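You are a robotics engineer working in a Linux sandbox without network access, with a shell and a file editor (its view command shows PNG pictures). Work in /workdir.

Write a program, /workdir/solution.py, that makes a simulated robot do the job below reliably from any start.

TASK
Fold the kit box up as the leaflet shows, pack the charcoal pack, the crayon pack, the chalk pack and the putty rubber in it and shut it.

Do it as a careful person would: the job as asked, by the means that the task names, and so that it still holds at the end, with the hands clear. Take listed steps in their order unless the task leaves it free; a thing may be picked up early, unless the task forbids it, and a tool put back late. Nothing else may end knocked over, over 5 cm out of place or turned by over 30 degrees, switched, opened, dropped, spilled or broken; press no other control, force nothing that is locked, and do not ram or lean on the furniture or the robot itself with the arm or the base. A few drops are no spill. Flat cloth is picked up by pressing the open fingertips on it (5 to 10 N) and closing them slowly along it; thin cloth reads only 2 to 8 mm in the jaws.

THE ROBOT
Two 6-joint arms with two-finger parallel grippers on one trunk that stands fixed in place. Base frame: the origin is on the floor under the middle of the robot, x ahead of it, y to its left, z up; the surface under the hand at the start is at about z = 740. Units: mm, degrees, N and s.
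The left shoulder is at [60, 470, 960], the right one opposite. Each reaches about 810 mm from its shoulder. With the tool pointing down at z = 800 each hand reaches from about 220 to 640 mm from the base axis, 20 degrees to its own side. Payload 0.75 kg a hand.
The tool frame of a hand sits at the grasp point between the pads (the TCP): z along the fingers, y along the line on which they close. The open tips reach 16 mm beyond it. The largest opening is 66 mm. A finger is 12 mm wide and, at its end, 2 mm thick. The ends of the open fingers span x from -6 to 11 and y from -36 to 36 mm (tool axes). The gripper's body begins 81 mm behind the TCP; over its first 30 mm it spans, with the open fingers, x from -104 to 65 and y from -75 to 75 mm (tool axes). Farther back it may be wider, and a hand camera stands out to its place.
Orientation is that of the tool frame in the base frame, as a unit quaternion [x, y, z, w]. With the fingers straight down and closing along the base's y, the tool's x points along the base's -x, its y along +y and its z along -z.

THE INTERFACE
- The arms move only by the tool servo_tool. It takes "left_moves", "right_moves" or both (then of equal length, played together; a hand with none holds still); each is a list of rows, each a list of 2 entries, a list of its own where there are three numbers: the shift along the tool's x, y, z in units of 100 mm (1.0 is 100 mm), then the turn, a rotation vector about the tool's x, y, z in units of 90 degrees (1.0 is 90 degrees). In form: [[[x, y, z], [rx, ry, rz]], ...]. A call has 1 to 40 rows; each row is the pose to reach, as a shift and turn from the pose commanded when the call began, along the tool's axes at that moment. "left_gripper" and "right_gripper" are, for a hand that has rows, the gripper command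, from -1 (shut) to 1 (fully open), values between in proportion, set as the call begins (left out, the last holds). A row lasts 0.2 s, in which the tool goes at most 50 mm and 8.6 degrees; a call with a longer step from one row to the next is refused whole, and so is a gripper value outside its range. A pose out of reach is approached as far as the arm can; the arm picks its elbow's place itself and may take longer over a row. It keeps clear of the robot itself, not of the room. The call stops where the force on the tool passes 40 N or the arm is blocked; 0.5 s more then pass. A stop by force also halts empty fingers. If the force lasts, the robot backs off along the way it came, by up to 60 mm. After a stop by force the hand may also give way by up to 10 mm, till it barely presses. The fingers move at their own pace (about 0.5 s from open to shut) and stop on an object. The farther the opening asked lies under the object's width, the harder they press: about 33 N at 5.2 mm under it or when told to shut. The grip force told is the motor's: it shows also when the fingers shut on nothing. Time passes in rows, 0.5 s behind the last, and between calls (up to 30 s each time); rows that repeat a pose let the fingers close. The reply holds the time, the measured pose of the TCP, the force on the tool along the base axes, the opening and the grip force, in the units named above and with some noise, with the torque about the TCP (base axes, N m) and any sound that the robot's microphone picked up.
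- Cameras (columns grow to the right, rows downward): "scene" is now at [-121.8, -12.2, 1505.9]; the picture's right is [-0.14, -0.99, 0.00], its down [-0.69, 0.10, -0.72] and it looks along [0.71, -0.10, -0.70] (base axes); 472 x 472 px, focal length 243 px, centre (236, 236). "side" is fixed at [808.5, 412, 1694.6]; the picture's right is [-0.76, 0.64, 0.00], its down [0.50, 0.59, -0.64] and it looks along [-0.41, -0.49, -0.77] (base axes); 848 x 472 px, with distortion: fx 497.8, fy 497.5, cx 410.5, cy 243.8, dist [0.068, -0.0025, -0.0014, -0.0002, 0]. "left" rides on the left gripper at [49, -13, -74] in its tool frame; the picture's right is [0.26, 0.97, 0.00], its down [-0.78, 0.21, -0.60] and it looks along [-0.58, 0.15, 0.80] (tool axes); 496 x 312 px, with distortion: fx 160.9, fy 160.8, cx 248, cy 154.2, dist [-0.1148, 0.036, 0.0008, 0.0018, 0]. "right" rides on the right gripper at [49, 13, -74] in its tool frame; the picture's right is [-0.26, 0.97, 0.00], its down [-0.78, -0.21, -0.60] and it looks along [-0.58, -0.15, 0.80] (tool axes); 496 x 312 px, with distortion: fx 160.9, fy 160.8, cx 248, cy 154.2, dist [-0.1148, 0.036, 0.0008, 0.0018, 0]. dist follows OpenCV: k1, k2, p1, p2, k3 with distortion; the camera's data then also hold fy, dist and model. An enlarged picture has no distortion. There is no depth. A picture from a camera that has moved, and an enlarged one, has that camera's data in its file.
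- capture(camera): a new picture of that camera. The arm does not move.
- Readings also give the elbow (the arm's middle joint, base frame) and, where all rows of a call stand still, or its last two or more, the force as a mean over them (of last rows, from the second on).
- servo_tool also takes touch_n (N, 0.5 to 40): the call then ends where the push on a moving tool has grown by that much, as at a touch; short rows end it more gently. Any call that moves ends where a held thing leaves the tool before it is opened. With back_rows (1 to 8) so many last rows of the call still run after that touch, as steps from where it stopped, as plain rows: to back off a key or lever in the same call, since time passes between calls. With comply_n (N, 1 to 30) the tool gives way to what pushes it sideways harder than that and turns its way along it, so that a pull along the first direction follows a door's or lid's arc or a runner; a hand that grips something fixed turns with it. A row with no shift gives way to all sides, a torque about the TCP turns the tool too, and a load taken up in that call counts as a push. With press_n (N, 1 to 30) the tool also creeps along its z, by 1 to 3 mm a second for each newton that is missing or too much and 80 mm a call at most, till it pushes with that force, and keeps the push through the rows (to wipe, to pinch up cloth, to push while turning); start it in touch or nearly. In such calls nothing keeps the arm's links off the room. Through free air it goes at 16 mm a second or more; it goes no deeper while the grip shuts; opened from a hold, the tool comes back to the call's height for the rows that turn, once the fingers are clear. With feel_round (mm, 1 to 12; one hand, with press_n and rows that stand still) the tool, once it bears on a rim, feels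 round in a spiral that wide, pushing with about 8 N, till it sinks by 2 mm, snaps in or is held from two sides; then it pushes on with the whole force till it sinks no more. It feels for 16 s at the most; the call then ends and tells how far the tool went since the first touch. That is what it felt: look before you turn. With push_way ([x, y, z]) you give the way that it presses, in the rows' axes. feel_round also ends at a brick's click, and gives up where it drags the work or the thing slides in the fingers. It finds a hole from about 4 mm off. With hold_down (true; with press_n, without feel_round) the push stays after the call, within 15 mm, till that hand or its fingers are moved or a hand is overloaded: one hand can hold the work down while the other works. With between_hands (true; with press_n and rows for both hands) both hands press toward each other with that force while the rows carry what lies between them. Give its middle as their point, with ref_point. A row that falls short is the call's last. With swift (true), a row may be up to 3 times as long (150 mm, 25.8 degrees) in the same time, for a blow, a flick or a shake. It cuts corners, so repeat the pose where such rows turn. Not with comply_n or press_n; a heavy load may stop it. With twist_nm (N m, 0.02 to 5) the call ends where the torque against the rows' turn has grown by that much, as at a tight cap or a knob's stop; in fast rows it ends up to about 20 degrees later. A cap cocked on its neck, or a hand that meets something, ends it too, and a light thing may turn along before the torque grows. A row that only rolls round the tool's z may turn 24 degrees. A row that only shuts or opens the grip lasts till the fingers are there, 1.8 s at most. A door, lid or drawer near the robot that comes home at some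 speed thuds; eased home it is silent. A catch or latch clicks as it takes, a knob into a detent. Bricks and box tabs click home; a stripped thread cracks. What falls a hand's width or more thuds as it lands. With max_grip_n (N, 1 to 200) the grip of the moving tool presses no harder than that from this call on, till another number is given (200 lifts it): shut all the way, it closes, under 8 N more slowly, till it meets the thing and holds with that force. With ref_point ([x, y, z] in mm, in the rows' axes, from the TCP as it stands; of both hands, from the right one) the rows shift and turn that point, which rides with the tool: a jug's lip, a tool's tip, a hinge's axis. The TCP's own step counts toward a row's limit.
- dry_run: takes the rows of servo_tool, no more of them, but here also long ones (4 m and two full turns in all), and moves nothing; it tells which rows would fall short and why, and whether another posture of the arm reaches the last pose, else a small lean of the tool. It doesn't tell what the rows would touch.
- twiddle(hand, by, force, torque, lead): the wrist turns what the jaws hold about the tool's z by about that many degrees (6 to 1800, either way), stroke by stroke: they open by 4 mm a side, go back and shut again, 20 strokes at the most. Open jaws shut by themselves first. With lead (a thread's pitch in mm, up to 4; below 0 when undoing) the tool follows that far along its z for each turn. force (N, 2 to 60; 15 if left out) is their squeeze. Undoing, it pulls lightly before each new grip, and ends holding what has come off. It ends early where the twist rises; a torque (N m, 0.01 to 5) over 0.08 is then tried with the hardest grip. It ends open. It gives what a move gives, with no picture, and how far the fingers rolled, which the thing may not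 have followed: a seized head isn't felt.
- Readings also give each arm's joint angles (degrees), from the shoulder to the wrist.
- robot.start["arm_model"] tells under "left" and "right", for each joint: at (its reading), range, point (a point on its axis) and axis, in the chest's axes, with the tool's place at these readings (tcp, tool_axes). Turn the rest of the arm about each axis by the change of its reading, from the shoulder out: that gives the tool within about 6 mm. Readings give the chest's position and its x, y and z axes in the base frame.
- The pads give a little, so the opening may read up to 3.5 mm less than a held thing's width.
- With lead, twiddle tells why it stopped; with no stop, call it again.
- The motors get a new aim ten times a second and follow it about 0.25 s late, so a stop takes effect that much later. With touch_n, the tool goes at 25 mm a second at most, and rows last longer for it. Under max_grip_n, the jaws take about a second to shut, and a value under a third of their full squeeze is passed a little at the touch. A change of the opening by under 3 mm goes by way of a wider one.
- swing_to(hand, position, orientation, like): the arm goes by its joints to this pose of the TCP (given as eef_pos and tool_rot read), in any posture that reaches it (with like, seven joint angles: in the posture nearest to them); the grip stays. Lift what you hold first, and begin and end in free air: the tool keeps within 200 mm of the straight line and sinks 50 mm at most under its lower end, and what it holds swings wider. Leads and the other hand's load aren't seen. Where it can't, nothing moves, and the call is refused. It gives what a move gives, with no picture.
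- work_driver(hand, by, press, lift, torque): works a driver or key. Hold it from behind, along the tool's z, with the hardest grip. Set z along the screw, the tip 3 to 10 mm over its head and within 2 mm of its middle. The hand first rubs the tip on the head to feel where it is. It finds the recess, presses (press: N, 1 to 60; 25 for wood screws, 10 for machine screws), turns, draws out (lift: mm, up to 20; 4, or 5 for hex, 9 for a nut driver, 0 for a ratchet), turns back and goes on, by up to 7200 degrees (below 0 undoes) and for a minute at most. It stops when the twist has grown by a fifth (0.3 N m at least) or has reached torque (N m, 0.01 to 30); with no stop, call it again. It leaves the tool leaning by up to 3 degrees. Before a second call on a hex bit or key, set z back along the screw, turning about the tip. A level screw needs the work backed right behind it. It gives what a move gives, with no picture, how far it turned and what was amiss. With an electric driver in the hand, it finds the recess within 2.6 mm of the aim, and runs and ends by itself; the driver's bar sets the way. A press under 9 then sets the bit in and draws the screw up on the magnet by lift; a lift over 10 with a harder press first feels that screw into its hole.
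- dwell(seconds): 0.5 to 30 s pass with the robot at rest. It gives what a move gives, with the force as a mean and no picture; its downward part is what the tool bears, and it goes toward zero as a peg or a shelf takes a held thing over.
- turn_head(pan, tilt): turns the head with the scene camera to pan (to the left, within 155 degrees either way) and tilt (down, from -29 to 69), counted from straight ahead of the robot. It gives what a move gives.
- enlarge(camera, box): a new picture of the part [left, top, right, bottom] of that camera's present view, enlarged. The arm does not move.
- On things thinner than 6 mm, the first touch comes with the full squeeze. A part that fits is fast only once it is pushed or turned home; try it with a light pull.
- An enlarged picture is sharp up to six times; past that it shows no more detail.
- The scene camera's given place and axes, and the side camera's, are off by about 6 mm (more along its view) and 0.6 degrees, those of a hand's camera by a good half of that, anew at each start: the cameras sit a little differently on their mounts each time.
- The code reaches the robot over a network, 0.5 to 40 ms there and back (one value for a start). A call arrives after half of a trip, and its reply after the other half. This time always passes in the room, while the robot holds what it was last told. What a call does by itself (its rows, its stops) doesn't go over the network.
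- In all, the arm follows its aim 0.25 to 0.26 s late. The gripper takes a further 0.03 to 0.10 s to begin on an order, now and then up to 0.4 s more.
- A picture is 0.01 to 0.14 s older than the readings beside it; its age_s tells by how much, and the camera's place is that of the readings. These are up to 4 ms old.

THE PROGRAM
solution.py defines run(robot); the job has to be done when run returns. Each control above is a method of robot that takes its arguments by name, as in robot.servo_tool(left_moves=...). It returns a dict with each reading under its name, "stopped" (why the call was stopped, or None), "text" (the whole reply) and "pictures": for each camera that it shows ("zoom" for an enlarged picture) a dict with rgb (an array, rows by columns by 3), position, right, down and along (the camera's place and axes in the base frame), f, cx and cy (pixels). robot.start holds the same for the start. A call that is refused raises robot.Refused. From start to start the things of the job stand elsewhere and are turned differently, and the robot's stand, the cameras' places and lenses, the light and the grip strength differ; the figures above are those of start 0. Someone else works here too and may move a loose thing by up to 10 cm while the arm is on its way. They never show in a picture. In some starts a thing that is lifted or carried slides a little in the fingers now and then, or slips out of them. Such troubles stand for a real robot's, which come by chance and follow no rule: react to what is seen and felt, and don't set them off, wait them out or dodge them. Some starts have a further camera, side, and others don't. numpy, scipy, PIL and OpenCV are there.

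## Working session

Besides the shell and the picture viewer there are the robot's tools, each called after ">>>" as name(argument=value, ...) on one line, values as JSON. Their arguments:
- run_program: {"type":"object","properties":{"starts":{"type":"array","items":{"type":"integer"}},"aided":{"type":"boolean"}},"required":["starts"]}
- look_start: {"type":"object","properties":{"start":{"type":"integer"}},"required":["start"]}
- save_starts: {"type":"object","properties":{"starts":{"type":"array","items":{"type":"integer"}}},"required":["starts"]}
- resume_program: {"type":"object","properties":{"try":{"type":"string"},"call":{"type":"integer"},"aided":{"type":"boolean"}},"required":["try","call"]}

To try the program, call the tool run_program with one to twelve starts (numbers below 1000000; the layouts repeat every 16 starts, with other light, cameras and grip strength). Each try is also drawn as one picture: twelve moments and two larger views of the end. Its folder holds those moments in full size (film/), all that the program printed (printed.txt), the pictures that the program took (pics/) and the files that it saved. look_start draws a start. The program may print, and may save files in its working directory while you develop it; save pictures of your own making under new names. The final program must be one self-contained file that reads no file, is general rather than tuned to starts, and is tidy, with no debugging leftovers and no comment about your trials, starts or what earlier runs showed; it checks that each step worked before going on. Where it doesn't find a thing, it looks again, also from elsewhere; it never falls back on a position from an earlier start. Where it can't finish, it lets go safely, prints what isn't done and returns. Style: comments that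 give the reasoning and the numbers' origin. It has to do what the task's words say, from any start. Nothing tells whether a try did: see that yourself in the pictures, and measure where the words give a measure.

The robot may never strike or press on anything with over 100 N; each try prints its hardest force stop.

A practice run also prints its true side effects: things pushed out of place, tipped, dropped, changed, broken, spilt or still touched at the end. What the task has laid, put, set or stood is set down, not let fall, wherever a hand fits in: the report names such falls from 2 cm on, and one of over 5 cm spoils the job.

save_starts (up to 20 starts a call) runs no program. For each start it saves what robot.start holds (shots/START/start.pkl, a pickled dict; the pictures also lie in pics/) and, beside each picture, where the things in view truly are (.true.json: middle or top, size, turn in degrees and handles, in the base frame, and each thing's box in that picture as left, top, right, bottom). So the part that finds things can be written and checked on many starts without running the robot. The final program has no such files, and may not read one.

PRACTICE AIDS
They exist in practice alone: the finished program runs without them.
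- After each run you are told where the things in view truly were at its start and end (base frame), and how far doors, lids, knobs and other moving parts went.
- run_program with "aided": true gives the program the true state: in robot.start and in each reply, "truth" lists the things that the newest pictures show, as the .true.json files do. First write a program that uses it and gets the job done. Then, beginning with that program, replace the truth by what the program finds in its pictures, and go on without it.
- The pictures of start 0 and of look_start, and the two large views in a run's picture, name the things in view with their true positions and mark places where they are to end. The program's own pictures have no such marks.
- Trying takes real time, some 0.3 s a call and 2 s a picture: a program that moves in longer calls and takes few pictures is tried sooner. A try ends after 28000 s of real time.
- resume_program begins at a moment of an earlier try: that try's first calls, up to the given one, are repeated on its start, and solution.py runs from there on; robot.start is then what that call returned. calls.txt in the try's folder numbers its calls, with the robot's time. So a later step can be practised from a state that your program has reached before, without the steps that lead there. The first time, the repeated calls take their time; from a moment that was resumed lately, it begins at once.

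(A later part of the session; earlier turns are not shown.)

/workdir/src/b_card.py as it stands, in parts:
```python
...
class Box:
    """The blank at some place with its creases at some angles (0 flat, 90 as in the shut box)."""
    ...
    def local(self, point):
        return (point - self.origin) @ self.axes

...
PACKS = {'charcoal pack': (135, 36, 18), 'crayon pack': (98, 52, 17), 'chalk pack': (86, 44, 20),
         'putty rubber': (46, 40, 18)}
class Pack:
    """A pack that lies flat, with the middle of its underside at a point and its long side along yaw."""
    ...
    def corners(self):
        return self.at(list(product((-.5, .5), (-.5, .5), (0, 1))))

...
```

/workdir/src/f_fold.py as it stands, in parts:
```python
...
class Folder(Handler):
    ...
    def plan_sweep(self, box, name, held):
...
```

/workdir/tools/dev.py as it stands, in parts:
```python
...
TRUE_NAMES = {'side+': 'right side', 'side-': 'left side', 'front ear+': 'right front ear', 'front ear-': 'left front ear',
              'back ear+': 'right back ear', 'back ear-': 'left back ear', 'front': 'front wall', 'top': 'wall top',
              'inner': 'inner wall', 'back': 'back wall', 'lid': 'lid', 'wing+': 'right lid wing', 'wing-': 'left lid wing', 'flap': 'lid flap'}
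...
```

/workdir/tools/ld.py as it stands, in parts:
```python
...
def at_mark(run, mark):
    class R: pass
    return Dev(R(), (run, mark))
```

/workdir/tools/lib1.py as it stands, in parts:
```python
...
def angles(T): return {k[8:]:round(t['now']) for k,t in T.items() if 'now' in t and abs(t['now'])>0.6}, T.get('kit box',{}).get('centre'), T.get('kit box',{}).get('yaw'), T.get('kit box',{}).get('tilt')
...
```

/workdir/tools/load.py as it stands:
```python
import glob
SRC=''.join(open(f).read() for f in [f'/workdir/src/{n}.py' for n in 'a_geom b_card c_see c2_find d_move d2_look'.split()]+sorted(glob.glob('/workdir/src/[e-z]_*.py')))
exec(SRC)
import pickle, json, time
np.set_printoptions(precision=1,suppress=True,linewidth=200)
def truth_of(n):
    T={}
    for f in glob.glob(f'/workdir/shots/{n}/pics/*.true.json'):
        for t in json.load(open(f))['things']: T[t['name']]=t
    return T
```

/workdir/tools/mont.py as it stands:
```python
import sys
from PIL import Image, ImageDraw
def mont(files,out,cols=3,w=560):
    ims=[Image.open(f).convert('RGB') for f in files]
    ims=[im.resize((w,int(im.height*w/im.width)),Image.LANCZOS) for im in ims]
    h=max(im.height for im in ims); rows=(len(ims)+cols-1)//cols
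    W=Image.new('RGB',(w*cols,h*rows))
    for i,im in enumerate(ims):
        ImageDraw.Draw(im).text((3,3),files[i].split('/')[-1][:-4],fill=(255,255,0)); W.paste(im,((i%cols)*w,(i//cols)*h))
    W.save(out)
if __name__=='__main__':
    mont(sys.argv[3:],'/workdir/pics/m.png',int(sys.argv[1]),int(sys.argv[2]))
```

```bash
cd /workdir; cat src/d2_look.py; cat tools/dev.py; cat tools/x_full.py; cat tools/ld.py
```

```text
# ---------------------------------------------------------------------------------------------------- looking
class Watcher(Rig):
    """Keeps the estimate of the box and of the arms' calibration up to date."""

    def __init__(self, robot):
        super().__init__(robot)
        self.dice = np.random.default_rng(0)
        self.tints = {}                  # the card's colour in each camera
        self.last_view = {hand.name: self.view_of(hand.name, robot.start['pictures'][hand.name]) for hand in self.hands}

    def view_of(self, camera, picture):
        spheres = [np.concatenate(part) for part in zip(*(hand.spheres() for hand in self.hands))]
        joints = None if camera == 'scene' else self.hands[camera == 'right'].read
        return View(camera, picture, joints, spheres, self.tints.get(camera))

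    def picture(self, camera):
        self.last_view[camera] = self.view_of(camera, self.call('capture', camera=camera)['pictures'][camera])
        return self.last_view[camera]

    def close_up(self, points):
        """An enlarged scene picture of the part that holds these points."""
        whole = self.last_view['scene']
        pixels = whole.pixels(whole.pose(self.known.state), points)
        half = min(np.ptp(pixels, axis=0).max() / 2 + 6, whole.size.min() / 2)
        middle = np.clip((pixels.min(0) + pixels.max(0)) / 2, half, whole.size - half)
        reply = self.call('enlarge', camera='scene', box=[int(n) for n in np.r_[middle - half, middle + half]])
        return self.view_of('scene', reply['pictures']['zoom'])

    def viewpoints(self, hand, targets, count):
        """Poses, drawn at random, from which the hand's camera looks at one of the targets."""
        view = self.last_view[hand.name]
        p, R = arm_chain(hand.side, view.joints)[:2]
        eye, axes = (view.told[0] - p) @ R, R.T @ view.told[1]
        poses = []
        for _ in range(40 * count):
            R = turn(np.r_[self.dice.normal(0, 17, 2), 0]) @ about_z(self.dice.uniform(0, 360)) @ about_y(170)
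            # The fingers fill the picture's lower middle, so the target is put above them.
            sight = axes @ unit([self.dice.uniform(-.3, .3), -.15, 1]) * self.dice.uniform(190, 290)
            pose = Pose(targets[self.dice.integers(len(targets))] - R @ (eye + sight), R)
            if pose.p[2] > TABLE + 85 and hand.margin(pose) > 6 and self.clearance(hand, pose) > 45:
                poses.append(pose)
                if len(poses) == count:
                    break
        return poses

    def survey(self, hand, targets, count, views):
        """Adds hand camera pictures to the views, taken from where they tell most that is not known yet."""
        information = np.linalg.inv(self.known.cov) + sum(self.known.promise(view) for view in views)
        options = []
        for pose in self.viewpoints(hand, targets, 16 + 4 * count):
            joints = arm_joints(hand.side, pose.p, pose.R)[0]
            view = self.last_view[hand.name].moved(joints - hand.zero, [np.concatenate(part) for part in zip(
                hand.spheres(pose), self.other(hand).spheres())])
            options.append((pose, joints, self.known.promise(view)))
        while options and count:
            worth = [np.linalg.slogdet(information + gain)[1] - np.abs(joints - hand.joints).max() / 150
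                     for _, joints, gain in options]
            pose, _, gain = options.pop(int(np.argmax(worth)))
            try:
                self.travel(hand, pose, OPEN, height=85)
            except NoWay:
                continue
            information, count = information + gain, count - 1
            views.append(self.picture(hand.name))

    def update(self, views, reaches, guesses=None):
        """Corrects the estimate by the views, if much of the outline, lengthwise and across, is where the fit puts it."""
        first = None
        if guesses is not None:
            first = self.known.scan(views, self.known.fit(views, (20, 12, 8))[0], guesses)
            # A crease that is far from where it was meant to be must not be drawn back there.
            for i, name in enumerate(CREASES, CREASE_AT):
                if abs(first[i] - self.known.state[i]) > 2 * np.sqrt(self.known.cov[i, i]) + 3:
                    self.known.set_crease(name, first[i], 8)
        state, cov, wanted, fitting = self.known.fit(views, reaches, first)
        if not all(np.sum(facing[fitting]) > max(8, .4 * np.sum(facing[wanted])) for facing in (ALONG, ~ALONG)):
            return False
        self.known.state, self.known.cov = state, cov
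        return True

    def overview(self):
        """Finds the box anywhere on the table, and the packs that the scene camera sees, with the arms out of the way."""
        self.park_both()
        for tilt in (55, 45, 65):
            self.call('turn_head', pan=0, tilt=tilt)
            view = self.picture('scene')
            pose, box = view.pose(self.known.state), self.known.box
            yaws = box.yaw + np.arange(-48, 49, 3) if self.box_found else np.arange(-180, 180, 3)
            cover, *place = find_box(view, pose, box, yaws)
            if cover > .5:
                self.known.place_box(*place)
                self.box_found = True
                self.table, self.leaflet = find_table(view, pose), find_leaflet(view, pose) or self.leaflet
                self.note_packs(view, [name for name in PACKS if name not in self.stowed])
                return view
        raise Trouble('the box is not to be seen')

    def note_packs(self, view, names):
        """Enters those of the packs that a view shows elsewhere than they were thought to be, and tells which it shows."""
        kinds = table_map(view, view.pose(self.known.state), 9)
        found = {name: find_pack(kinds, name, self.table) for name in names}
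        for name, pack in found.items():
            if pack and (name not in self.packs or np.linalg.norm((pack.origin - self.packs[name].origin)[:2]) > 25):
                self.packs[name] = self.laid(pack)
        return [name for name in names if found[name]]

    def laid(self, pack):
        """The pack at the height of what it lies on."""
        on_card = np.isfinite(self.known.box.first_hit(pack.origin + 12 * UP, -UP[None])[0])
        return Pack(pack.name, np.r_[pack.origin[:2], TABLE + 2 * HALF * on_card], pack.yaw)

    def calibrate(self):
        """The flat blank is a known pattern: views of it give the joints' zeros and the cameras' places."""
        self.overview()
        box = self.known.box
        views = [self.close_up(box.edges()[0])]
        for hand in self.hands:
            self.survey(hand, [box.at(u, v) for u in (-70, 70) for v in (-120, 0, 150, 300)], 6, views)
            self.park(hand)
        if not self.update(views, (40, 30, 20, 12, 8, 5, 3)):
            raise Trouble('the pictures do not fit the blank')
        self.tints = {camera: np.median([view.tint for view in views if view.camera == camera], 0)
                      for camera in {view.camera for view in views}}
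        self.packs = {}
        self.look()

    def look(self, guesses=()):
        """Measures where the box is and how its creases stand; if the pictures do not fit, with more of them."""
        for count in (1, 2, 3):
            self.overview()
            box = self.known.box
            views = [self.close_up(box.edges()[0])]
            doubt = np.diag(self.known.cov)[CREASE_AT:]
            targets = [box.at(0, 0), box.at(0, 200)] + [box.crease(name)[0] for name, d in zip(CREASES, doubt) if d > 9]
            for hand in self.hands:
                self.survey(hand, targets, count, views)
            if self.update(views, (12, 8, 5, 3), guesses):
                box = self.known.box
                self.packs.update({name: Pack(name, box.at(*place), box.yaw + yaw) for name, (place, yaw) in self.stowed.items()})
                return views
            for name in CREASES:
                self.known.loosen(CREASE_AT + CREASES.index(name), 4)
        raise Trouble('the pictures do not fit the box')

    def confirm(self, hand):
        """Before a hand comes down: nobody has moved the box since the last look."""
        before = self.known.box
        views = [self.close_up(before.edges()[0]), self.picture(hand.name)]
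        state, _, wanted, fitting = self.known.fit(views, (6, 4, 3))
        moved = np.linalg.norm(box_of(state).edges()[0] - before.edges()[0], axis=1).max()
        if moved > 6 or any(np.sum(facing[fitting]) < .3 * np.sum(facing[wanted]) - 3 for facing in (ALONG, ~ALONG)):
            raise Trouble('the box has been moved')
# ---- development only
import pickle, time, os, sys, glob, traceback
np.set_printoptions(precision=1, suppress=True, linewidth=200)
TRUE_NAMES = {'side+': 'right side', 'side-': 'left side', 'front ear+': 'right front ear', 'front ear-': 'left front ear',
              'back ear+': 'right back ear', 'back ear-': 'left back ear', 'front': 'front wall', 'top': 'wall top',
              'inner': 'inner wall', 'back': 'back wall', 'lid': 'lid', 'wing+': 'right lid wing', 'wing-': 'left lid wing', 'flap': 'lid flap'}
FIX = False
PEEK = False


def enc(o):
    if isinstance(o, (Pose, Load)): return ('@nt', type(o).__name__, [enc(x) for x in o])
    if isinstance(o, Hand): return ('@o', 'Hand', enc({k: v for k, v in o.__dict__.items() if k != 'known'}))
    if isinstance(o, View): return ('@o', 'View', enc({k: v for k, v in o.__dict__.items() if k not in ('rgb', 'colours', 'source')}))
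    if isinstance(o, Estimate): return ('@o', 'Estimate', dict(state=o.state, cov=o.cov, built=(None, None)))
    if isinstance(o, (Pack, Box)): return ('@o', type(o).__name__, o.__dict__)
    if type(o) is dict: return {k: enc(v) for k, v in o.items()}
    if type(o) in (list, tuple): return type(o)(enc(v) for v in o)
    return o


def dec(o):
    if type(o) is tuple and len(o) == 3 and isinstance(o[0], str) and o[0] == '@nt': return globals()[o[1]](*[dec(x) for x in o[2]])
    if type(o) is tuple and len(o) == 3 and isinstance(o[0], str) and o[0] == '@o':
        c = globals()[o[1]]; x = c.__new__(c); x.__dict__.update(dec(o[2])); return x
    if type(o) is dict: return {k: dec(v) for k, v in o.items()}
    if type(o) in (list, tuple): return type(o)(dec(v) for v in o)
    return o


def pack_view(v):
    return (v.camera, dict({k: x for k, x in v.source.items() if k != 'rgb'}, png=cv2.imencode('.png', v.source['rgb'])[1]), v.joints, v.spheres, v.tint)


def unpack_view(r):
    return View(r[0], dict(r[1], rgb=cv2.imdecode(r[1]['png'], 1)), r[2], r[3], r[4])


class Dev(Job):
    def __init__(s, robot, resume=None):
        s.n = 0; s.truth = {}; s.t = 0; s.marks = {}; s.side = None; s.grasp = {}
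        super().__init__(robot) if not resume else None
        if resume:
            run, mark = resume
            d = pickle.load(open(f'/workdir/runs/{run}/marks.pkl', 'rb'))
            s.marks = {k: v for k, v in d.items() if k <= mark}
            s.__dict__.update(dec(pickle.loads(d[mark]))); s.robot = robot; s.n = mark; s.step = None
            for h in s.hands: h.known = s.known
        else:
            s.heed(robot.start)
            c = robot.start.get('pictures', {}).get('side')
            if c: s.side = dict({k: np.array(v) for k, v in c.items() if k != 'rgb'}, shape=c['rgb'].shape[:2])
        s.t0 = time.time()

    def mark(s, text=''):
        s.marks[s.n] = pickle.dumps(enc({k: v for k, v in s.__dict__.items() if k not in ('robot', 'marks', 't0', 'step')}))
        pickle.dump(s.marks, open('marks.pkl', 'wb'))
        print(f'== {s.n} t={s.t:.0f} real={time.time()-s.t0:.0f} {text}')

    def heed(s, r):
        s.t = r.get('t', s.t); s.grasp = {k: r.get(k + '_grasp_force', s.grasp.get(k)) for k in ('left', 'right')}
        for t in r.get('truth') or []: s.truth[t['name']] = dict(t, n=s.n)
        extra = [l for l in r['text'].split('\n') if not l.startswith(('t:', 'left_', 'right_', 'chest', 'head', 'stops so')) and 'joints allow' not in l and l.strip()]
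        if extra and s.n and not r.get('pictures') and not r.get('stopped'): print('TEXT', s.n, extra)
        if r.get('stopped'): print('STOP', s.n, r['stopped'], [f.name + ':%d' % f.lineno for f in traceback.extract_stack()[-7:-2]])

    def call(s, control, **kw):
        s.n += 1
        try: r = super().call(control, **kw)
        except Trouble as e:
            print('REFUSED', s.n, control, str(e)[:150]); raise
        s.heed(r); return r

    def view_of(s, camera, picture):
        v = super().view_of(camera, picture); v.n = s.n; v.source = picture; return v

    def record(s, kind, views, **more):
        pickle.dump(dict(n=s.n, truth=dict(s.truth), views=[pack_view(v) for v in views], first=views[0].n, **more), open(f'{kind}{s.n:04d}.pkl', 'wb'))

    def update(s, views, reaches, guesses=None):
        before = s.known.state.copy(), s.known.cov.copy()
        ok = super().update(views, reaches, guesses)
        s.record('look', views, state=before[0], cov=before[1], reaches=reaches, guesses=guesses, after=s.known.state.copy(), ok=ok)
        s.compare('look' if ok else 'LOOK FAILED', views[0].n - 1, ok); return ok

    def true_angle(s, name):
        t = s.truth.get('kit box ' + TRUE_NAMES[name]); return t and (t['now'], t['n'])

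    def compare(s, text, since=0, ok=True):
        b = s.known.box; t = s.truth.get('kit box'); out = f'[{s.n}] {text} {b.origin[:2].round()} {b.yaw:.0f}'
        if t:
            out += f" err {(b.origin - t['centre'])[:2]} {wrap(b.yaw - t['yaw']):.1f}" + (f" TILT {t['tilt']}" if t['tilt'] else '')
        last = s.__dict__.setdefault('last_angles', {})
        for k in CREASES:
            a = s.true_angle(k); a = a[0] if a and a[1] >= since else None; e = b.angles[k]
            if a is None:
                if abs(e - last.get(k, 0)) > 2.5: out += f' | {k} {e:.0f}/?'; last[k] = e
            elif abs(e - a) > 3 or abs(a - last.get(k, 0)) > 2:
                out += f' | {k} {e:.0f}/{a:.0f}'; last[k] = a
                if FIX and ok and abs(e - a) > (3 if abs(a) < 12 and 'ear' not in k else 7): s.known.set_crease(k, a, 2); out += ' FIX'
        print(out)

    def confirm(s, hand):
        fit, got = s.known.fit, []
        def spy(views, *a):
            r = fit(views, *a); got.append((views, r)); return r
        s.known.fit = spy
        try: super().confirm(hand)
        except Trouble:
            s.record('confirm', got[0][0], state=s.known.state.copy(), cov=s.known.cov.copy()); raise
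        finally:
            del s.known.fit
            if got:
                state, _, wanted, fitting = got[0][1]
                moved = np.linalg.norm(box_of(state).edges()[0] - s.known.box.edges()[0], axis=1).max()
                print(f'[{s.n}] confirm {moved:.1f}', *['%d/%d' % (f[fitting].sum(), f[wanted].sum()) for f in (ALONG, ~ALONG)])

    def pack_error(s, p):
        t = s.truth.get(p.name)
        return f"{p.name[:4]} {p.origin[:2].round()}" + (f" err {(p.origin - t['centre'])[:2]} {wrap(p.yaw - t['yaw'], 180):.0f} z {t['centre'][2]} tilt {t['tilt']}" + ('' if t['n'] > s.n - 3 else ' old') if t else '')

    def measure(s, hand, pack):
        try:
            found = super().measure(hand, pack); print(f'[{s.n}] measure', s.pack_error(found)); return found
        except Trouble:
            print(f'[{s.n}] MEASURE FAILED', s.pack_error(pack)); raise
        finally:
            s.record('pack', [s.last_view[hand.name]], state=s.known.state.copy(), pack=enc(pack))

    def calibrate(s):
        super().calibrate()
        print('table', s.table, 'leaflet', s.leaflet and (s.leaflet[0][:2], s.leaflet[1][:2] * 57), *[s.pack_error(p) for p in s.packs.values()], sep='\n  ')

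    def drag(s, goal):
        print(f'drag to {goal.origin[:2]} {goal.yaw:.0f}'); super().drag(goal)

    def take(s, steps):
        s.mark(', '.join(step.name for step in steps)); return super().take(steps)

    def withdraw(s):
        print(f'[{s.n}] withdraw'); s.peek(s.known.box.at(0, 50), 260); super().withdraw()

    def peek(s, point, half=90):
        c = s.side
        try:
            if c is None: return s.close_up(np.array([point - half, point + half]))
            d = point - c['position']; z = d @ c['along']; u = c['cx'] + c['f'] * (d @ c['right']) / z; v = c['cy'] + c['f'] * (d @ c['down']) / z
            k = c['f'] * half / z; H, W = c['shape']
            s.call('enlarge', camera='side', box=[int(max(0, u - k * W / H)), int(max(0, v - k)), int(min(W, u + k * W / H)), int(min(H, v + k))])
        except Trouble: pass

    def trace(s, hand, text, name=None, picture=False):
        b = s.known.box; now = hand.now; extra = ''
        if picture or PEEK:
            s.peek(now.p)
            for k in ([name] if isinstance(name, str) else name or []):
                a = s.true_angle(k); extra += f' {k}={a[0]:.{1 if k in FRONT else 0}f}' if a and a[1] == s.n else ''
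            t = s.truth.get('kit box')
            if t and t['n'] == s.n and t['tilt']: extra += f" tilt {t['tilt']}"
        print(f'[{s.n}] {hand.name[0]} {text}: e', ((now.p - hand.aim.p) @ b.axes).round(), 'F', (hand.force @ b.axes).round(), f'w {hand.width:.1f} g {s.grasp[hand.name]:.0f}' + extra)


def quiet(f):
    """keeps the reply short: the print-out goes to a file"""
    def run(robot):
        out = sys.stdout; sys.stdout = open('trace.txt', 'w', buffering=1)
        try: f(robot)
        except BaseException:
            tb = traceback.format_exc(); print(tb); sys.stdout = out; print(tb[-100:])
        sys.stdout = out
    return run
FIX = False
LIMIT_S = 2100

@quiet
def run(robot):
    d = Dev(robot)
    advance = d.advance
    Dev.advance = lambda s: s.t < LIMIT_S and advance()
    d.work(); d.mark('end')
exec(open('/workdir/tools/load.py').read())
exec(open('/workdir/tools/dev.py').read())
def at_mark(run, mark):
    class R: pass
    return Dev(R(), (run, mark))
```

```bash
cd /workdir; export OMP_NUM_THREADS=1 OPENBLAS_NUM_THREADS=1; cat > /tmp/a.py <<'E'
exec(open('/workdir/tools/ld.py').read())
for m in (684,725,743):
    d=at_mark('077_start426',m); b=d.known.box
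    print(m,b.origin,b.yaw,b.angles['wing+'],d.table,d.leaflet, {k:p.origin[:2].round() for k,p in d.packs.items()})
    for x in (404,414,424,429,434,439,444,454,464):
        row=[]
        for y,yaw in ((60,180),(25,180),(90,180),(60,175),(60,185),(125,180)):
            try:
                s,h=d.plan_sweep(Box(x,y,yaw,b.angles),'wing+',162); row.append(s.hand.name[0]+'%.1f'%s.cost)
            except NoPlan as e: row.append(str(e)[:8])
        print(x,row)
    if m==725: break
E
python /tmp/a.py; ls runs/077_start426/pics | awk -F_ '$1>=660 && $1<=700' | grep png | tr '\n' ' '; ls runs/077_start432/pics | awk -F_ '$1>=1028' | grep png | tr '\n' ' '
```

```text
684 [445.8  64.8 740. ] 180.66710122796997 6.496907342728858 (np.float64(272.0), np.float64(-552.0), np.float64(640.0)) (array([695.2,  30. , 740. ]), array([ 1. , -0.3,  0. ])) {'putty rubber': array([ 660., -304.]), 'charcoal pack': array([369., 482.]), 'crayon pack': array([481., 440.]), 'chalk pack': array([ 443., -441.])}
404 ['no hand ', 'no hand ', 'no hand ', 'no hand ', 'r5.5', 'no hand ']
414 ['no hand ', 'no hand ', 'no hand ', 'no hand ', 'the two ', 'no hand ']
424 ['r3.5', 'the two ', 'l5.5', 'no hand ', 'the two ', 'l6.9']
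429 ['r3.5', 'the two ', 'l5.5', 'no hand ', 'the two ', 'l6.9']
434 ['the two ', 'the two ', 'l5.5', 'no hand ', 'the two ', 'l6.9']
439 ['r3.5', 'the two ', 'l5.5', 'no hand ', 'the two ', 'l6.9']
444 ['r3.5', 'the two ', 'l5.5', 'r5.5', 'the two ', 'l6.9']
454 ['r3.5', 'the two ', 'l5.5', 'r3.5', 'the two ', 'l5.5']
464 ['r3.5', 'the two ', 'r3.5', 'r3.5', 'the two ', 'l5.5']
725 [436.6  61.6 740. ] 180.61092395095795 7.075828029911866 (np.float64(272.0), np.float64(-552.0), np.float64(640.0)) (array([695.7,  32. , 740. ]), array([ 1. , -0.3,  0. ])) {'putty rubber': array([ 660., -304.]), 'charcoal pack': array([369., 482.]), 'crayon pack': array([481., 440.]), 'chalk pack': array([ 443., -441.])}
404 ['no hand ', 'no hand ', 'no hand ', 'no hand ', 'r5.5', 'no hand ']
414 ['no hand ', 'no hand ', 'no hand ', 'no hand ', 'the two ', 'no hand ']
424 ['r3.5', 'the two ', 'l5.5', 'no hand ', 'the two ', 'l6.9']
429 ['r3.5', 'the two ', 'l5.5', 'no hand ', 'the two ', 'l6.9']
434 ['the two ', 'the two ', 'l5.5', 'no hand ', 'the two ', 'l6.9']
439 ['r3.5', 'the two ', 'l5.5', 'no hand ', 'the two ', 'l6.9']
444 ['r3.5', 'the two ', 'l5.5', 'r5.5', 'the two ', 'l6.9']
454 ['r3.5', 'the two ', 'l5.5', 'r3.5', 'the two ', 'l5.5']
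464 ['r3.5', 'the two ', 'r3.5', 'r3.5', 'the two ', 'l5.5']
661_scene.png 662_zoom.png 664_left.png 666_right.png 669_zoom.png 670_left.png 678_zoom.png 684_scene.png 685_zoom.png 687_left.png 689_right.png 692_zoom.png 693_left.png 1033_right.png 1036_scene.png 1037_zoom.png 1039_left.png 1041_right.png 1044_zoom.png 1045_left.png 1050_zoom.png 1053_zoom.png 1060_scene.png 1061_zoom.png 1063_left.png 1065_right.png 1068_zoom.png 1069_left.png 1075_zoom.png 1079_zoom.png 1083_zoom.png 1086_zoom.png 1088_zoom.png 1090_zoom.png 1093_zoom.png 1095_zoom.png 1097_zoom.png 1103_scene.png 1104_zoom.png 1106_left.png 1108_right.png 1111_zoom.png 1112_left.png 1117_zoom.png 1128_scene.png 1129_zoom.png 1131_left.png 1133_right.png 1136_zoom.png 1137_left.png 1142_zoom.png 
```

```bash
cd /workdir; cat src/h_packs.py; cat src/b_card.py | head -90
```

```text
# ---------------------------------------------------------------------------------------------------- packing
# Where the blank and the low-leaning hands pass while it is folded, with its front toward +y: x and y from, to.
WORK_ZONE = np.array([(190, 635, -390, 270), (275, 560, 270, 350), (335, 505, 350, 390)])
# The rows of packs lie across the box.  They keep clear of the wings (|u| < 78) and of the flap as it is tucked in
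# (v > -64), and leave 11 mm between them for a fingertip.  For each pack: its middle toward the robot, and its yaw.
ROWS = [(36, {'charcoal pack': (0, 0)}), (52, {'crayon pack': (25, 0)}),
        (46, {'chalk pack': (31, 0), 'putty rubber': (-42, 90)})]


def carried(pose, pack, goal):
    """The pose that is to the pack at the goal as this one is to the pack here."""
    R = goal.axes @ pack.axes.T
    return Pose(goal.origin + R @ (pose.p - pack.origin), R @ pose.R)


class Packer(Closer):

    def seek(self, name):
        """Looks for a pack with the scene camera, and then with the hands', also where the plate or the box hide it."""
        self.overview()
        box = self.known.box
        spots = [(hand, np.array([x, y * hand.side, TABLE])) for x, y in
                 ((215, 420), (215, 200), (560, 480), (600, 200), (380, 560), (300, 50)) for hand in self.hands]
        for hand, spot in spots + [(hand, box.at(0, 0)) for hand in self.hands]:
            if name in self.packs:
                return
            self.park(self.other(hand))
            for pose in self.viewpoints(hand, [spot], 1):
                self.travel(hand, pose, OPEN, height=85)
                self.note_packs(self.picture(hand.name), [name])
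        if name not in self.packs:
            raise Trouble('the %s is not to be seen' % name)

    def plan_carry(self, pack, goals, box):
        """The grip across a pack that also lets the hand lay it down at one of the goals (pack, cost), either way round."""
        plans = []
        for hand, axis, flip, lean, off in product(self.hands, (1, 0), (1, -1), (0, 10, -10, 20, -20, 32, -32), (0, .18, -.18)):
            tip = pack.origin + off * pack.size[1 - axis] * pack.axes[:, 1 - axis] + (4 + 5.5 * abs(sind(lean))) * UP
            take = tip_at(tip, tool_frame(-UP, flip * pack.axes[:, axis]) @ about_y(lean))
            if pack.size[axis] < OPEN - 10 and hand.margin(take) > 0:
                plans += [Plan(hand, [(take, box), (carried(take, pack, laid), box)], pack.size[axis] + 6,
                               cost + abs(lean) / 5 + 10 * abs(off), laid)
                          for goal, cost in goals for laid in (goal, Pack(goal.name, goal.origin, goal.yaw + 180))]
        return self.best(plans, [pack.name, 'base', 'lid', 'front', 'top', 'inner'][:6 if box.angles['front'] < 8 else 3])

    def measure(self, hand, pack):
        """Enters where the hand's camera shows a pack to be, near where it is thought to be."""
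        view = self.picture(hand.name)
        found = fit_pack(view, view.pose(self.known.state), pack, self.known.box)
        if found is None:
            self.packs.pop(pack.name, None)
            raise Trouble('the %s is not where it was' % pack.name)
        self.packs[pack.name] = found
        return found

    def carry(self, name, goals):
        """Picks a pack up and lays it down at one of the goals."""
        for _ in range(3):
            pack = self.packs[name]
            plan = self.plan_carry(pack, goals, self.known.box)
            hand, take = plan.hand, plan.stations[0][0]
            self.make_room(plan)
            self.bring([(hand, hand.backed(take), OPEN)])
            found = self.measure(hand, pack)
            take = carried(take, pack, Pack(name, found.origin, pack.yaw + wrap(found.yaw - pack.yaw, 180)))
            if np.linalg.norm(found.origin - pack.origin) < 12 and abs(wrap(found.yaw - pack.yaw, 180)) < 12:
                break
        else:
            raise Trouble('the %s does not stay where it is' % name)
        width = plan.opening - 6
        wide = max([opening for opening in np.minimum(width + np.array([12, 18, 26]), OPEN)
                    if self.room(hand.spheres(take, opening), touched=[name, 'base', 'lid']) > 0], default=plan.opening)
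        self.move(hand, [shifted(take, 25 * UP)], wide)
        self.lower(hand, take)
        self.move(hand, [take] * 7, 0, max_grip_n=20)
        self.trace(hand, 'gripped ' + name)
        # Length and width of the nearly square rubber are easily mistaken, and either will do.
        width = min((size for size in pack.size[:2] if abs(size - width) < 10), key=lambda size: abs(size - 1.5 - hand.width))
        centres, radii = self.packs.pop(name).spheres()
        hand.load = Load(((centres - take.p) @ take.R, radii), width, take)
        self.set_down(hand, plan.stations[1][0])
        self.measure(hand, plan.make)

    def lower(self, hand, pose):
        """Goes down to a pose, and makes sure that nothing has held the hand up."""
        self.move(hand, [pose] * 2, step=10)
        if hand.now.p[2] > pose.p[2] + 7:
            raise Trouble('the %s hand has met something' % hand.name)

    def check_load(self, hand):
        """The pads give by up to 3.5 mm."""
        if not -6 < hand.width - hand.load.width < 4:
            raise Trouble('the pack is not in the %s hand' % hand.name)

    def set_down(self, hand, put):
        """Carries the load, no higher than it must, and lays it down at a pose."""
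        def above(pose):
            return hand.backed(pose) if self.in_box(pose.p) else hand.in_reach(shifted(pose, 35 * UP))

        self.check_load(hand)
        self.move(hand, [above(shifted(hand.aim, min(0, hand.load.taken.p[2] - hand.aim.p[2]) * UP))], step=14)
        self.check_load(hand)
        self.bring([(hand, above(put), None)])
        self.check_load(hand)
        if self.in_box(put.p):
            self.lower(hand, shifted(put, 40 * UP))                  # just below the walls' top
        self.lower(hand, shifted(put, 6 * UP))
        self.move(hand, [put._replace(push=-2 * UP)] * 2, step=3)
        self.trace(hand, 'laid')
        self.release(hand)

    def release(self, hand):
        hand.load = None
        self.move(hand, [shifted(hand.aim, 0)] * 3, hand.width + 9, max_grip_n=200)
        self.move(hand, [shifted(hand.aim, 22 * UP), hand.backed(hand.aim)], step=14)
        self.move(hand, [hand.aim], OPEN)

    def in_box(self, point):
        return self.known.box.angles['side+'] > 45 and np.all(np.abs(self.known.box.local(point)[:2]) < 100)

    def intrusion(self, pack, goal):
        """How far a pack reaches into the work zone, or into the way by which the box is to slide to a goal."""
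        box, (x, y, _) = self.known.box, pack.spheres()[0].T[..., None]
        y, (x0, x1, y0, y1) = y * np.sign(goal.way(0, -1)[1]), WORK_ZONE.T
        return max(np.max(np.min([x - x0, x1 - x, y - y0, y1 - y], 0)) + 9,
                   30 - min(np.min(box.toward(goal, k).gaps(pack.spheres())) for k in np.linspace(0, 1, 7)))

    def free_spots(self, name, goal):
        """The free spots on the table (pack, cost) that are most out of the way, near the pack and easy to reach."""
        here, (near, right, left), found = self.packs[name], self.table, []
        for x, y, yaw in product(range(260, 631, 37), range(-620, 621, 20), (0, 90)):
            pack = Pack(name, (x, y, TABLE), yaw)
            spheres, corners = pack.spheres(), pack.corners()
            if (abs(y) > 280 and corners[:, 0].min() > max(near + 15, 225) and self.leaflet_gap(spheres) > 45
                    and right + 15 < corners[:, 1].min() and corners[:, 1].max() < left - 15
                    and all(np.min(other.gaps(spheres)) > 35 for other in self.packs.values() if other is not here)
                    and np.min(self.known.box.gaps(spheres)) > 30):
                reach = np.linalg.norm((pack.origin - shoulder(np.sign(y)))[:2])
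                found.append((pack, max(self.intrusion(pack, goal), -15) / 2 + max(abs(reach - 400) - 110, 0) / 10
                              + np.linalg.norm(pack.origin - here.origin) / 80 + 30 * (y * here.origin[1] < 0)))
        return sorted(found, key=lambda spot: spot[1])[:10]

    def set_aside(self, name, goal):
        """Moves a pack to a free spot.  One that no hand can grip is slid there, or part of the way, under the fingertips."""
        spots = self.free_spots(name, goal)
        try:
            return self.carry(name, spots)
        except NoPlan:
            pack, box = self.packs[name], self.known.box
        top = pack.at([0, 0, 1])
        plan = self.best([Plan(hand, [(shut_tip(top + k * 70 * unit(goal - top), R), box) for k in (0, 1)], 0, cost)
                          for hand in self.hands for goal in [np.array([400, 450 * hand.side, top[2]])]
                          for R, cost in leaning(hand, top, (0, 20, 35, 50), (0, 30, -30))], [name])
        hand, (start, end) = plan.hand, [pose for pose, _ in plan.stations]
        self.make_room(plan)
        self.bring([(hand, hand.backed(start), 0)])
        self.move(hand, [shifted(start, 8 * UP), start._replace(push=-8 * UP), end._replace(push=-8 * UP)], step=12)
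        self.move(hand, [end, hand.backed(end)])
        del self.packs[name]

    def slots(self, box):
        """Where each pack is to lie.  Each hand fills the rows at its own end of the box."""
        if not self.stowed:
            self.rows = sorted(ROWS, key=lambda row: np.mean([box.local(self.packs[name].origin)[1] > 0 for name in row[1]])
                               + .1 * ('crayon pack' in row[1]) * np.sign(-box.local(self.packs['crayon pack'].origin)[1]))
        slots, v, near = {}, -64, -np.sign(box.way(1, 0)[0])
        for width, row in self.rows:
            slots.update({name: Pack(name, box.at(near * u, v + width / 2, CARD_TOP), box.yaw + yaw)
                          for name, (u, yaw) in row.items()})
            v += width + 11
        return slots

    def stow(self, name):
        self.stowed.pop(name, None)
        self.carry(name, [(self.slots(self.known.box)[name], 0)])
        self.enter(self.packs[name])

    def enter(self, pack):
        """Counts a pack as stowed if it lies clear of where the wings and the flap come down."""
        box = self.known.box
        u, v, _ = box.local(pack.corners()).T
        if np.all((np.abs(u) < 84) & (v > -73) & (v < 102)):
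            self.stowed[pack.name] = box.local(pack.origin), pack.yaw - box.yaw
# ---------------------------------------------------------------------------------------------------- the blank
# Box axes: the origin lies on the table under the middle of the base, v runs toward the lid, u across.
# The outlines were measured on pictures of the flat blank.
HALF = 1.5                                           # half the card's thickness


def mirrored(outline):
    return [(-u, v) for u, v in outline[::-1]]


def both_halves(outline):
    return outline + mirrored(outline)


SIDE = [(96.5, -98.5), (149.6, -98.5), (149.6, 98.5), (96.5, 98.5)]
BACK_EAR = [(100.2, 98.2), (147.9, 98.2), (147.9, 138.2), (137.9, 157.9), (100.2, 157.9)]
FRONT_EAR = [(u, -v) for u, v in BACK_EAR[::-1]]
WING = [(91.9, 160), (102, 162.1), (110.3, 168.2), (119.4, 178.1), (127.7, 191.3), (137, 208.7), (137, 323.5),
        (91.9, 340.5)]
# name: (panel that it hangs on, a point of its crease, way from the crease to its free edge, outline)
PANELS = {
    'base': (None, None, None, both_halves([(96.5, -101.5), (96.5, 101.5)])),
    'side+': ('base', (96.5, 0), (1, 0), SIDE),
    'side-': ('base', (-96.5, 0), (-1, 0), mirrored(SIDE)),
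    'front ear+': ('side+', (124, -98.2), (0, -1), FRONT_EAR),
    'front ear-': ('side-', (-124, -98.2), (0, -1), mirrored(FRONT_EAR)),
    'back ear+': ('side+', (124, 98.2), (0, 1), BACK_EAR),
    'back ear-': ('side-', (-124, 98.2), (0, 1), mirrored(BACK_EAR)),
    'front': ('base', (0, -101.5), (0, -1), both_halves([(97.9, -154.6), (97.9, -101.5)])),
    'top': ('front', (0, -154.6), (0, -1), both_halves([(93.7, -161.4), (93.7, -154.6)])),
    'inner': ('top', (0, -161.4), (0, -1), both_halves(
        [(34.6, -213), (36.8, -216), (68.4, -216), (70.3, -213), (90.5, -213), (93.7, -161.4)])),
    'back': ('base', (0, 101.5), (0, 1), both_halves([(96.5, 101.5), (96.5, 154.6)])),
    'lid': ('back', (0, 154.6), (0, 1), both_halves([(91.9, 154.6), (91.9, 347.6)])),
    'wing+': ('lid', (91.9, 266), (1, 0), WING),
    'wing-': ('lid', (-91.9, 266), (-1, 0), mirrored(WING)),
    'flap': ('lid', (0, 347.6), (0, 1), both_halves([(86.5, 347.6), (75.5, 392.6)])),
}
NAMES = list(PANELS)
CREASES = NAMES[1:]


def edge_points():
    """Points every 5 mm round all panels: their panel's number, flat position and outward direction."""
    found = []
    for i, (_, _, _, outline) in enumerate(PANELS.values()):
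        corners = np.array(outline, float)
        for a, b in zip(corners, np.roll(corners, -1, 0)):
            count, along = int(np.linalg.norm(b - a) / 5), unit(b - a)
            found += [[i, *(a + (b - a) * (j + .5) / count), 0, along[1], -along[0], 0] for j in range(count)]
    found = np.array(found)
    return found[:, 0].astype(int), found[:, 1:4], found[:, 4:]


def half_planes(outline):
    """Outward directions and distances of the sides of an outline's hull, repeated to make eight of them."""
    hull = cv2.convexHull(np.float32(outline))[:, 0].astype(float)
    along = np.roll(hull, -1, 0) - hull
    outward = np.c_[along[:, 1], -along[:, 0]] / np.linalg.norm(along, axis=1)[:, None]
    return np.resize(outward, (8, 2)).T, np.resize(np.sum(outward * hull, 1), (1, 8))


def hangs_on(name, crease):
    return name is not None and (name == crease or hangs_on(PANELS[name][0], crease))


EDGE_PANEL, EDGE_POINT, EDGE_OUTWARD = edge_points()
ALONG = np.abs(EDGE_OUTWARD[:, 0]) > .7              # the points on edges that run along the blank
OUTWARD, LIMIT = (np.array(part) for part in zip(*(half_planes(panel[3]) for panel in PANELS.values())))
MOVED_BY = np.array([[hangs_on(name, crease) for crease in CREASES] for name in NAMES])


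class Box:
    """The blank at some place with its creases at some angles (0 flat, 90 as in the shut box)."""

    def __init__(self, x, y, yaw, angles):
        self.origin, self.yaw, self.axes = np.array([x, y, TABLE]), yaw, about_z(yaw)
        self.angles = {name: angles.get(name, 0.) for name in CREASES}
        # For each panel, rotation and shift from flat box coordinates to the base frame.
        self.frames = {'base': (self.axes, self.origin + HALF * UP)}
        for name in CREASES:
            parent, point, (du, dv), _ = PANELS[name]
            fold, point = turn(np.array([dv, -du, 0]) * self.angles[name]), np.r_[point, 0.]
            R, t = self.frames[parent]
            self.frames[name] = R @ fold, t + R @ (point - fold @ point)
        self.turns, self.shifts = (np.array(part) for part in zip(*self.frames.values()))

    def but(self, angles):
        return Box(*self.origin[:2], self.yaw, {**self.angles, **angles})
```

```bash
cd /workdir; P=runs/077_start432/pics; python tools/mont.py 3 520 $P/1083_zoom.png $P/1086_zoom.png $P/1090_zoom.png $P/1093_zoom.png $P/1095_zoom.png $P/1097_zoom.png $P/1104_zoom.png $P/1117_zoom.png $P/1142_zoom.png
```

```text
(no output)
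```

View /workdir/pics/m.png

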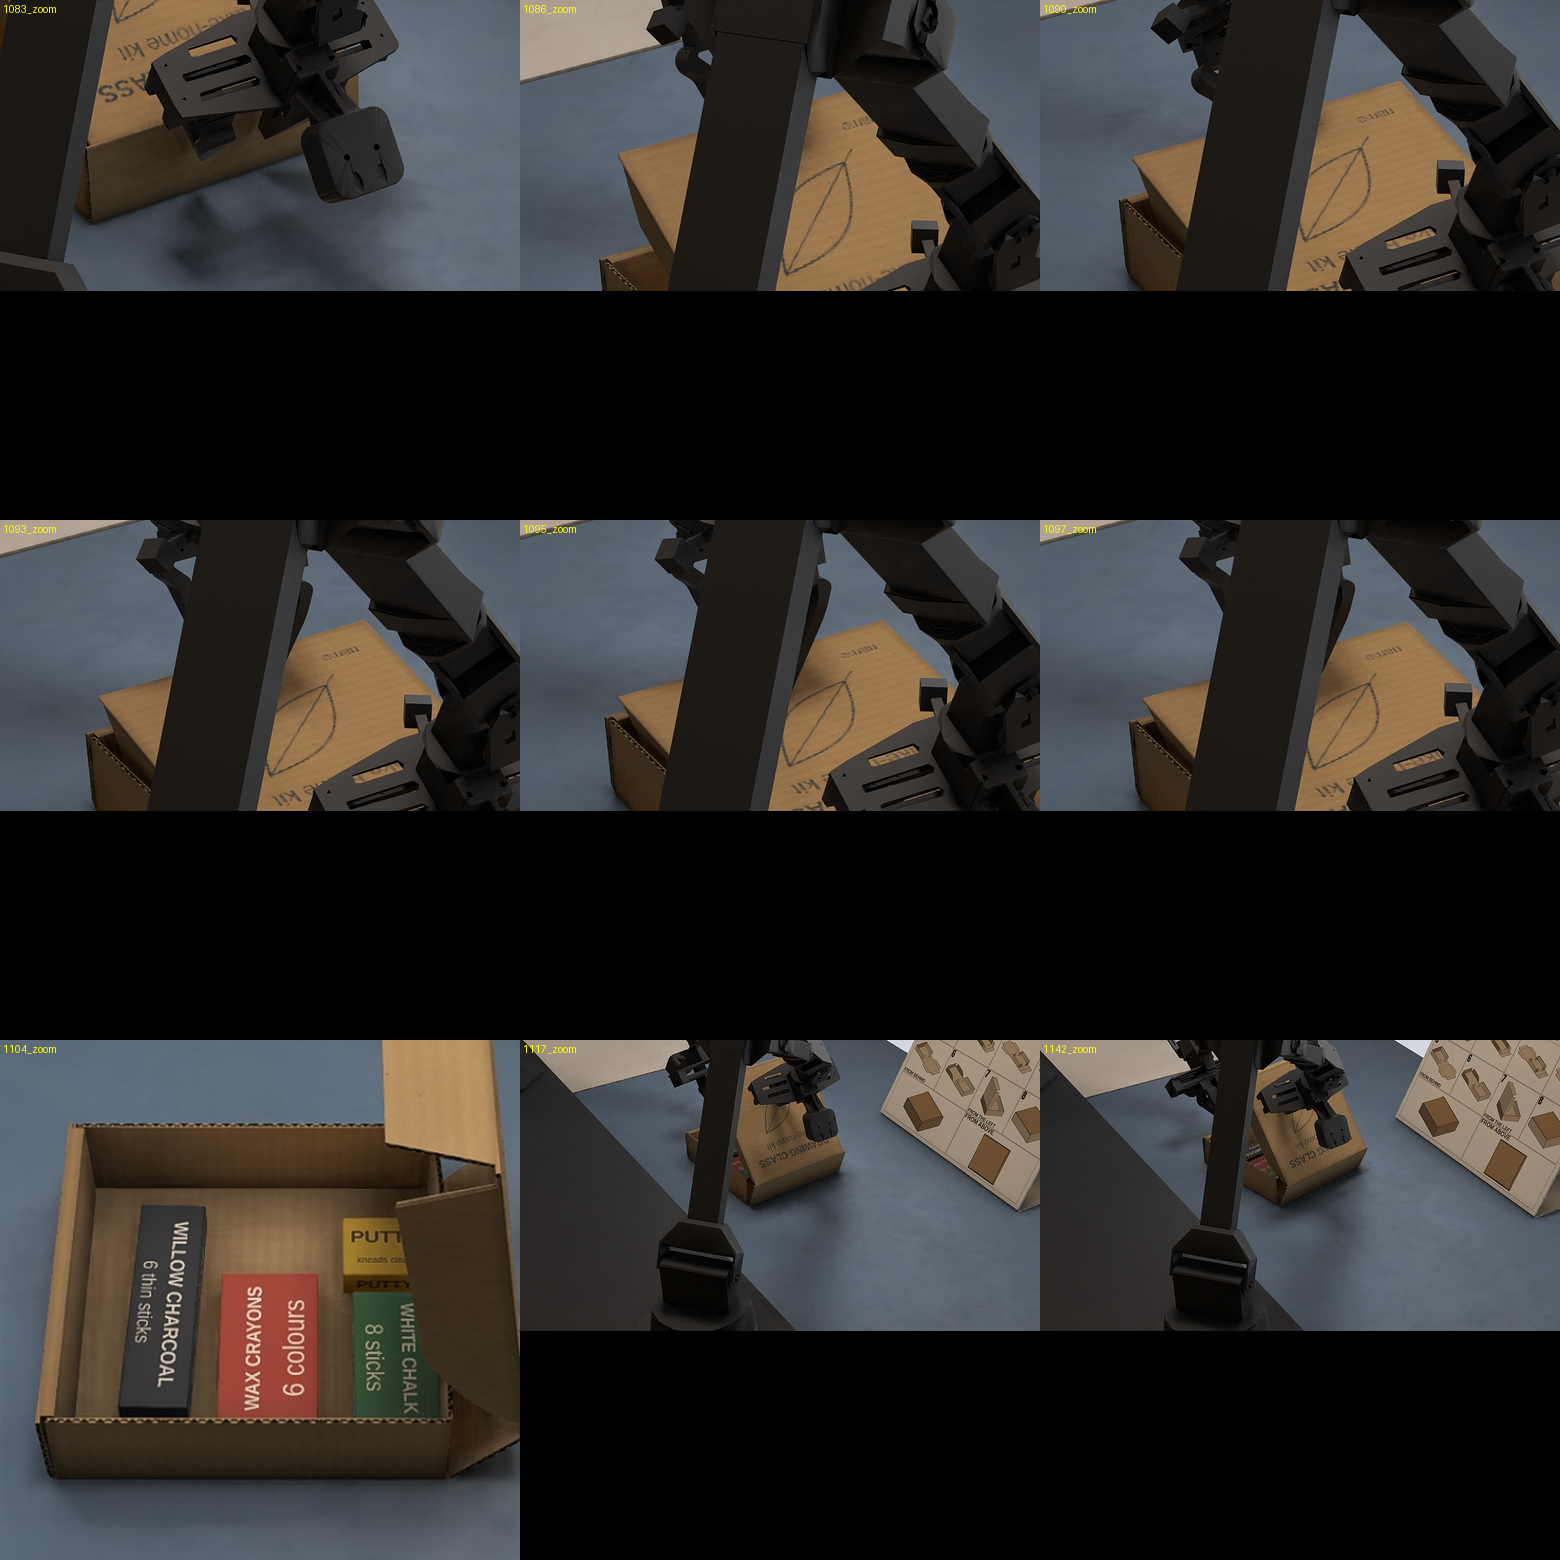

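```bash
cd /workdir; export OMP_NUM_THREADS=1 OPENBLAS_NUM_THREADS=1; sed -n 125,163p src/b_card.py; cat > /tmp/a.py <<'E'
exec(open('/workdir/tools/ld.py').read())
import glob
for run in sorted(glob.glob('runs/077_*')):
    fs=sorted(glob.glob(run+'/look*.pkl'))
    for f in fs:
        d=pickle.load(open(f,'rb')); T=d['truth']
        bk=T.get('kit box back wall')
        if bk and bk['now']>1.5:
            t=T['kit box']; b=Box(*t['centre'][:2],t['yaw'],{})
            print(run[-3:],f[-8:-4],{k:round(T['kit box '+TRUE_NAMES[k]]['now']) for k in ('wing+','wing-','flap','back ear+','back ear-','back','lid')}, end=' ')
            for n in PACKS:
                p=Pack(n,np.r_[T[n]['centre'][:2],743],T[n]['yaw']); u,v,_=b.local(p.corners()).T
                print(n[:4],'u%.0f..%.0f v%.0f..%.0f'%(u.min(),u.max(),v.min(),v.max()),end=' ')
            print(); break
E
python /tmp/a.py
```

```text
        inside = np.all((start[..., :2] + far[..., None] * ways[..., :2]) @ OUTWARD < LIMIT, 2)
        return np.min(np.where(inside & (far > 0), far, np.inf), 0)

    def gaps(self, spheres):
        """Gaps between the panels (rows) and spheres (columns)."""
        flat = (spheres[0] - self.shifts[:, None]) @ self.turns
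        beside = np.maximum(np.max(flat[..., :2] @ OUTWARD - LIMIT, 2), 0)
        return np.hypot(beside, flat[..., 2]) - spheres[1] - HALF



# ---------------------------------------------------------------------------------------------------- the packs
PACKS = {'charcoal pack': (135, 36, 18), 'crayon pack': (98, 52, 17), 'chalk pack': (86, 44, 20),
         'putty rubber': (46, 40, 18)}


class Pack:
    """A pack that lies flat, with the middle of its underside at a point and its long side along yaw."""

    def __init__(self, name, origin, yaw):
        self.name, self.size = name, np.array(PACKS[name], float)
        self.origin, self.yaw, self.axes = np.array(origin, float), yaw, about_z(yaw)

    def at(self, shares):
        """Points given in shares of length and width (from the middle) and of height."""
        return self.origin + (np.array(shares) * self.size) @ self.axes.T

    def corners(self):
        return self.at(list(product((-.5, .5), (-.5, .5), (0, 1))))

    def spheres(self):
        """Spheres as high as the pack, all round its rim."""
        inside = .5 - self.size[2] / 2 / self.size[:2]
        centres = self.at(list(product(np.linspace(-1, 1, 7) * inside[0], (-inside[1], inside[1]), [.5])))
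        return centres, np.full(len(centres), self.size[2] / 2)

    def gaps(self, spheres):
        beyond = np.abs((spheres[0] - self.at([0, 0, .5])) @ self.axes) - self.size / 2
        return np.linalg.norm(np.maximum(beyond, 0), axis=1) - spheres[1]
418 0870 {'wing+': 95, 'wing-': 100, 'flap': 79, 'back ear+': 87, 'back ear-': 85, 'back': 13, 'lid': -3} char u-64..72 v-69..-31 cray u-20..78 v-17..35 chal u-6..80 v48..94 putt u-62..-22 v48..94 
419 0850 {'wing+': 102, 'wing-': 96, 'flap': 79, 'back ear+': 84, 'back ear-': 88, 'back': 12, 'lid': -3} char u-72..63 v59..95 cray u-80..19 v-7..46 chal u-74..13 v-62..-17 putt u16..56 v-61..-15 
420 0964 {'wing+': 96, 'wing-': 102, 'flap': 79, 'back ear+': 89, 'back ear-': 85, 'back': 13, 'lid': -3} char u-70..67 v-69..-26 cray u-23..75 v-20..32 chal u-2..85 v47..92 putt u-58..-17 v43..90 
422 0834 {'wing+': 103, 'wing-': 102, 'flap': 77, 'back ear+': 87, 'back ear-': 87, 'back': 13, 'lid': -3} char u-68..68 v-64..-28 cray u-20..78 v-15..39 chal u-8..78 v47..93 putt u-62..-22 v47..93 
424 0791 {'wing+': 94, 'wing-': 98, 'flap': 77, 'back ear+': 85, 'back ear-': 81, 'back': 2, 'lid': 12} char u-69..67 v-71..-31 cray u-18..81 v-17..36 chal u-4..82 v52..96 putt u-62..-21 v50..97 
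425 1067 {'wing+': 95, 'wing-': 99, 'flap': 78, 'back ear+': 87, 'back ear-': 85, 'back': 12, 'lid': -3} char u-68..68 v-66..-26 cray u-22..76 v-16..38 chal u-5..81 v52..96 putt u-62..-22 v52..98 
427 0818 {'wing+': 95, 'wing-': 102, 'flap': 77, 'back ear+': 84, 'back ear-': 86, 'back': 13, 'lid': -3} char u-66..70 v-68..-30 cray u-21..78 v-18..35 chal u-6..81 v48..93 putt u-61..-21 v48..94 
428 0770 {'wing+': 99, 'wing-': 102, 'flap': 78, 'back ear+': 87, 'back ear-': 84, 'back': 12, 'lid': -3} char u-69..68 v-71..-28 cray u-22..78 v-22..34 chal u-5..82 v47..92 putt u-61..-20 v46..93 
429 0799 {'wing+': 103, 'wing-': 101, 'flap': 78, 'back ear+': 84, 'back ear-': 86, 'back': 13, 'lid': -3} char u-65..71 v-69..-31 cray u-21..77 v-19..33 chal u-6..80 v46..90 putt u-61..-21 v44..90 
431 0832 {'wing+': 96, 'wing-': 102, 'flap': 79, 'back ear+': 87, 'back ear-': 85, 'back': 13, 'lid': -3} char u-67..68 v-71..-35 cray u-25..73 v-18..34 chal u-5..82 v49..94 putt u-61..-21 v48..94 
432 1018 {'wing+': 102, 'wing-': 100, 'flap': 80, 'back ear+': 88, 'back ear-': 85, 'back': 13, 'lid': -3} char u-69..67 v-68..-28 cray u-20..78 v-17..35 chal u-2..84 v50..94 putt u-59..-19 v48..94 
```

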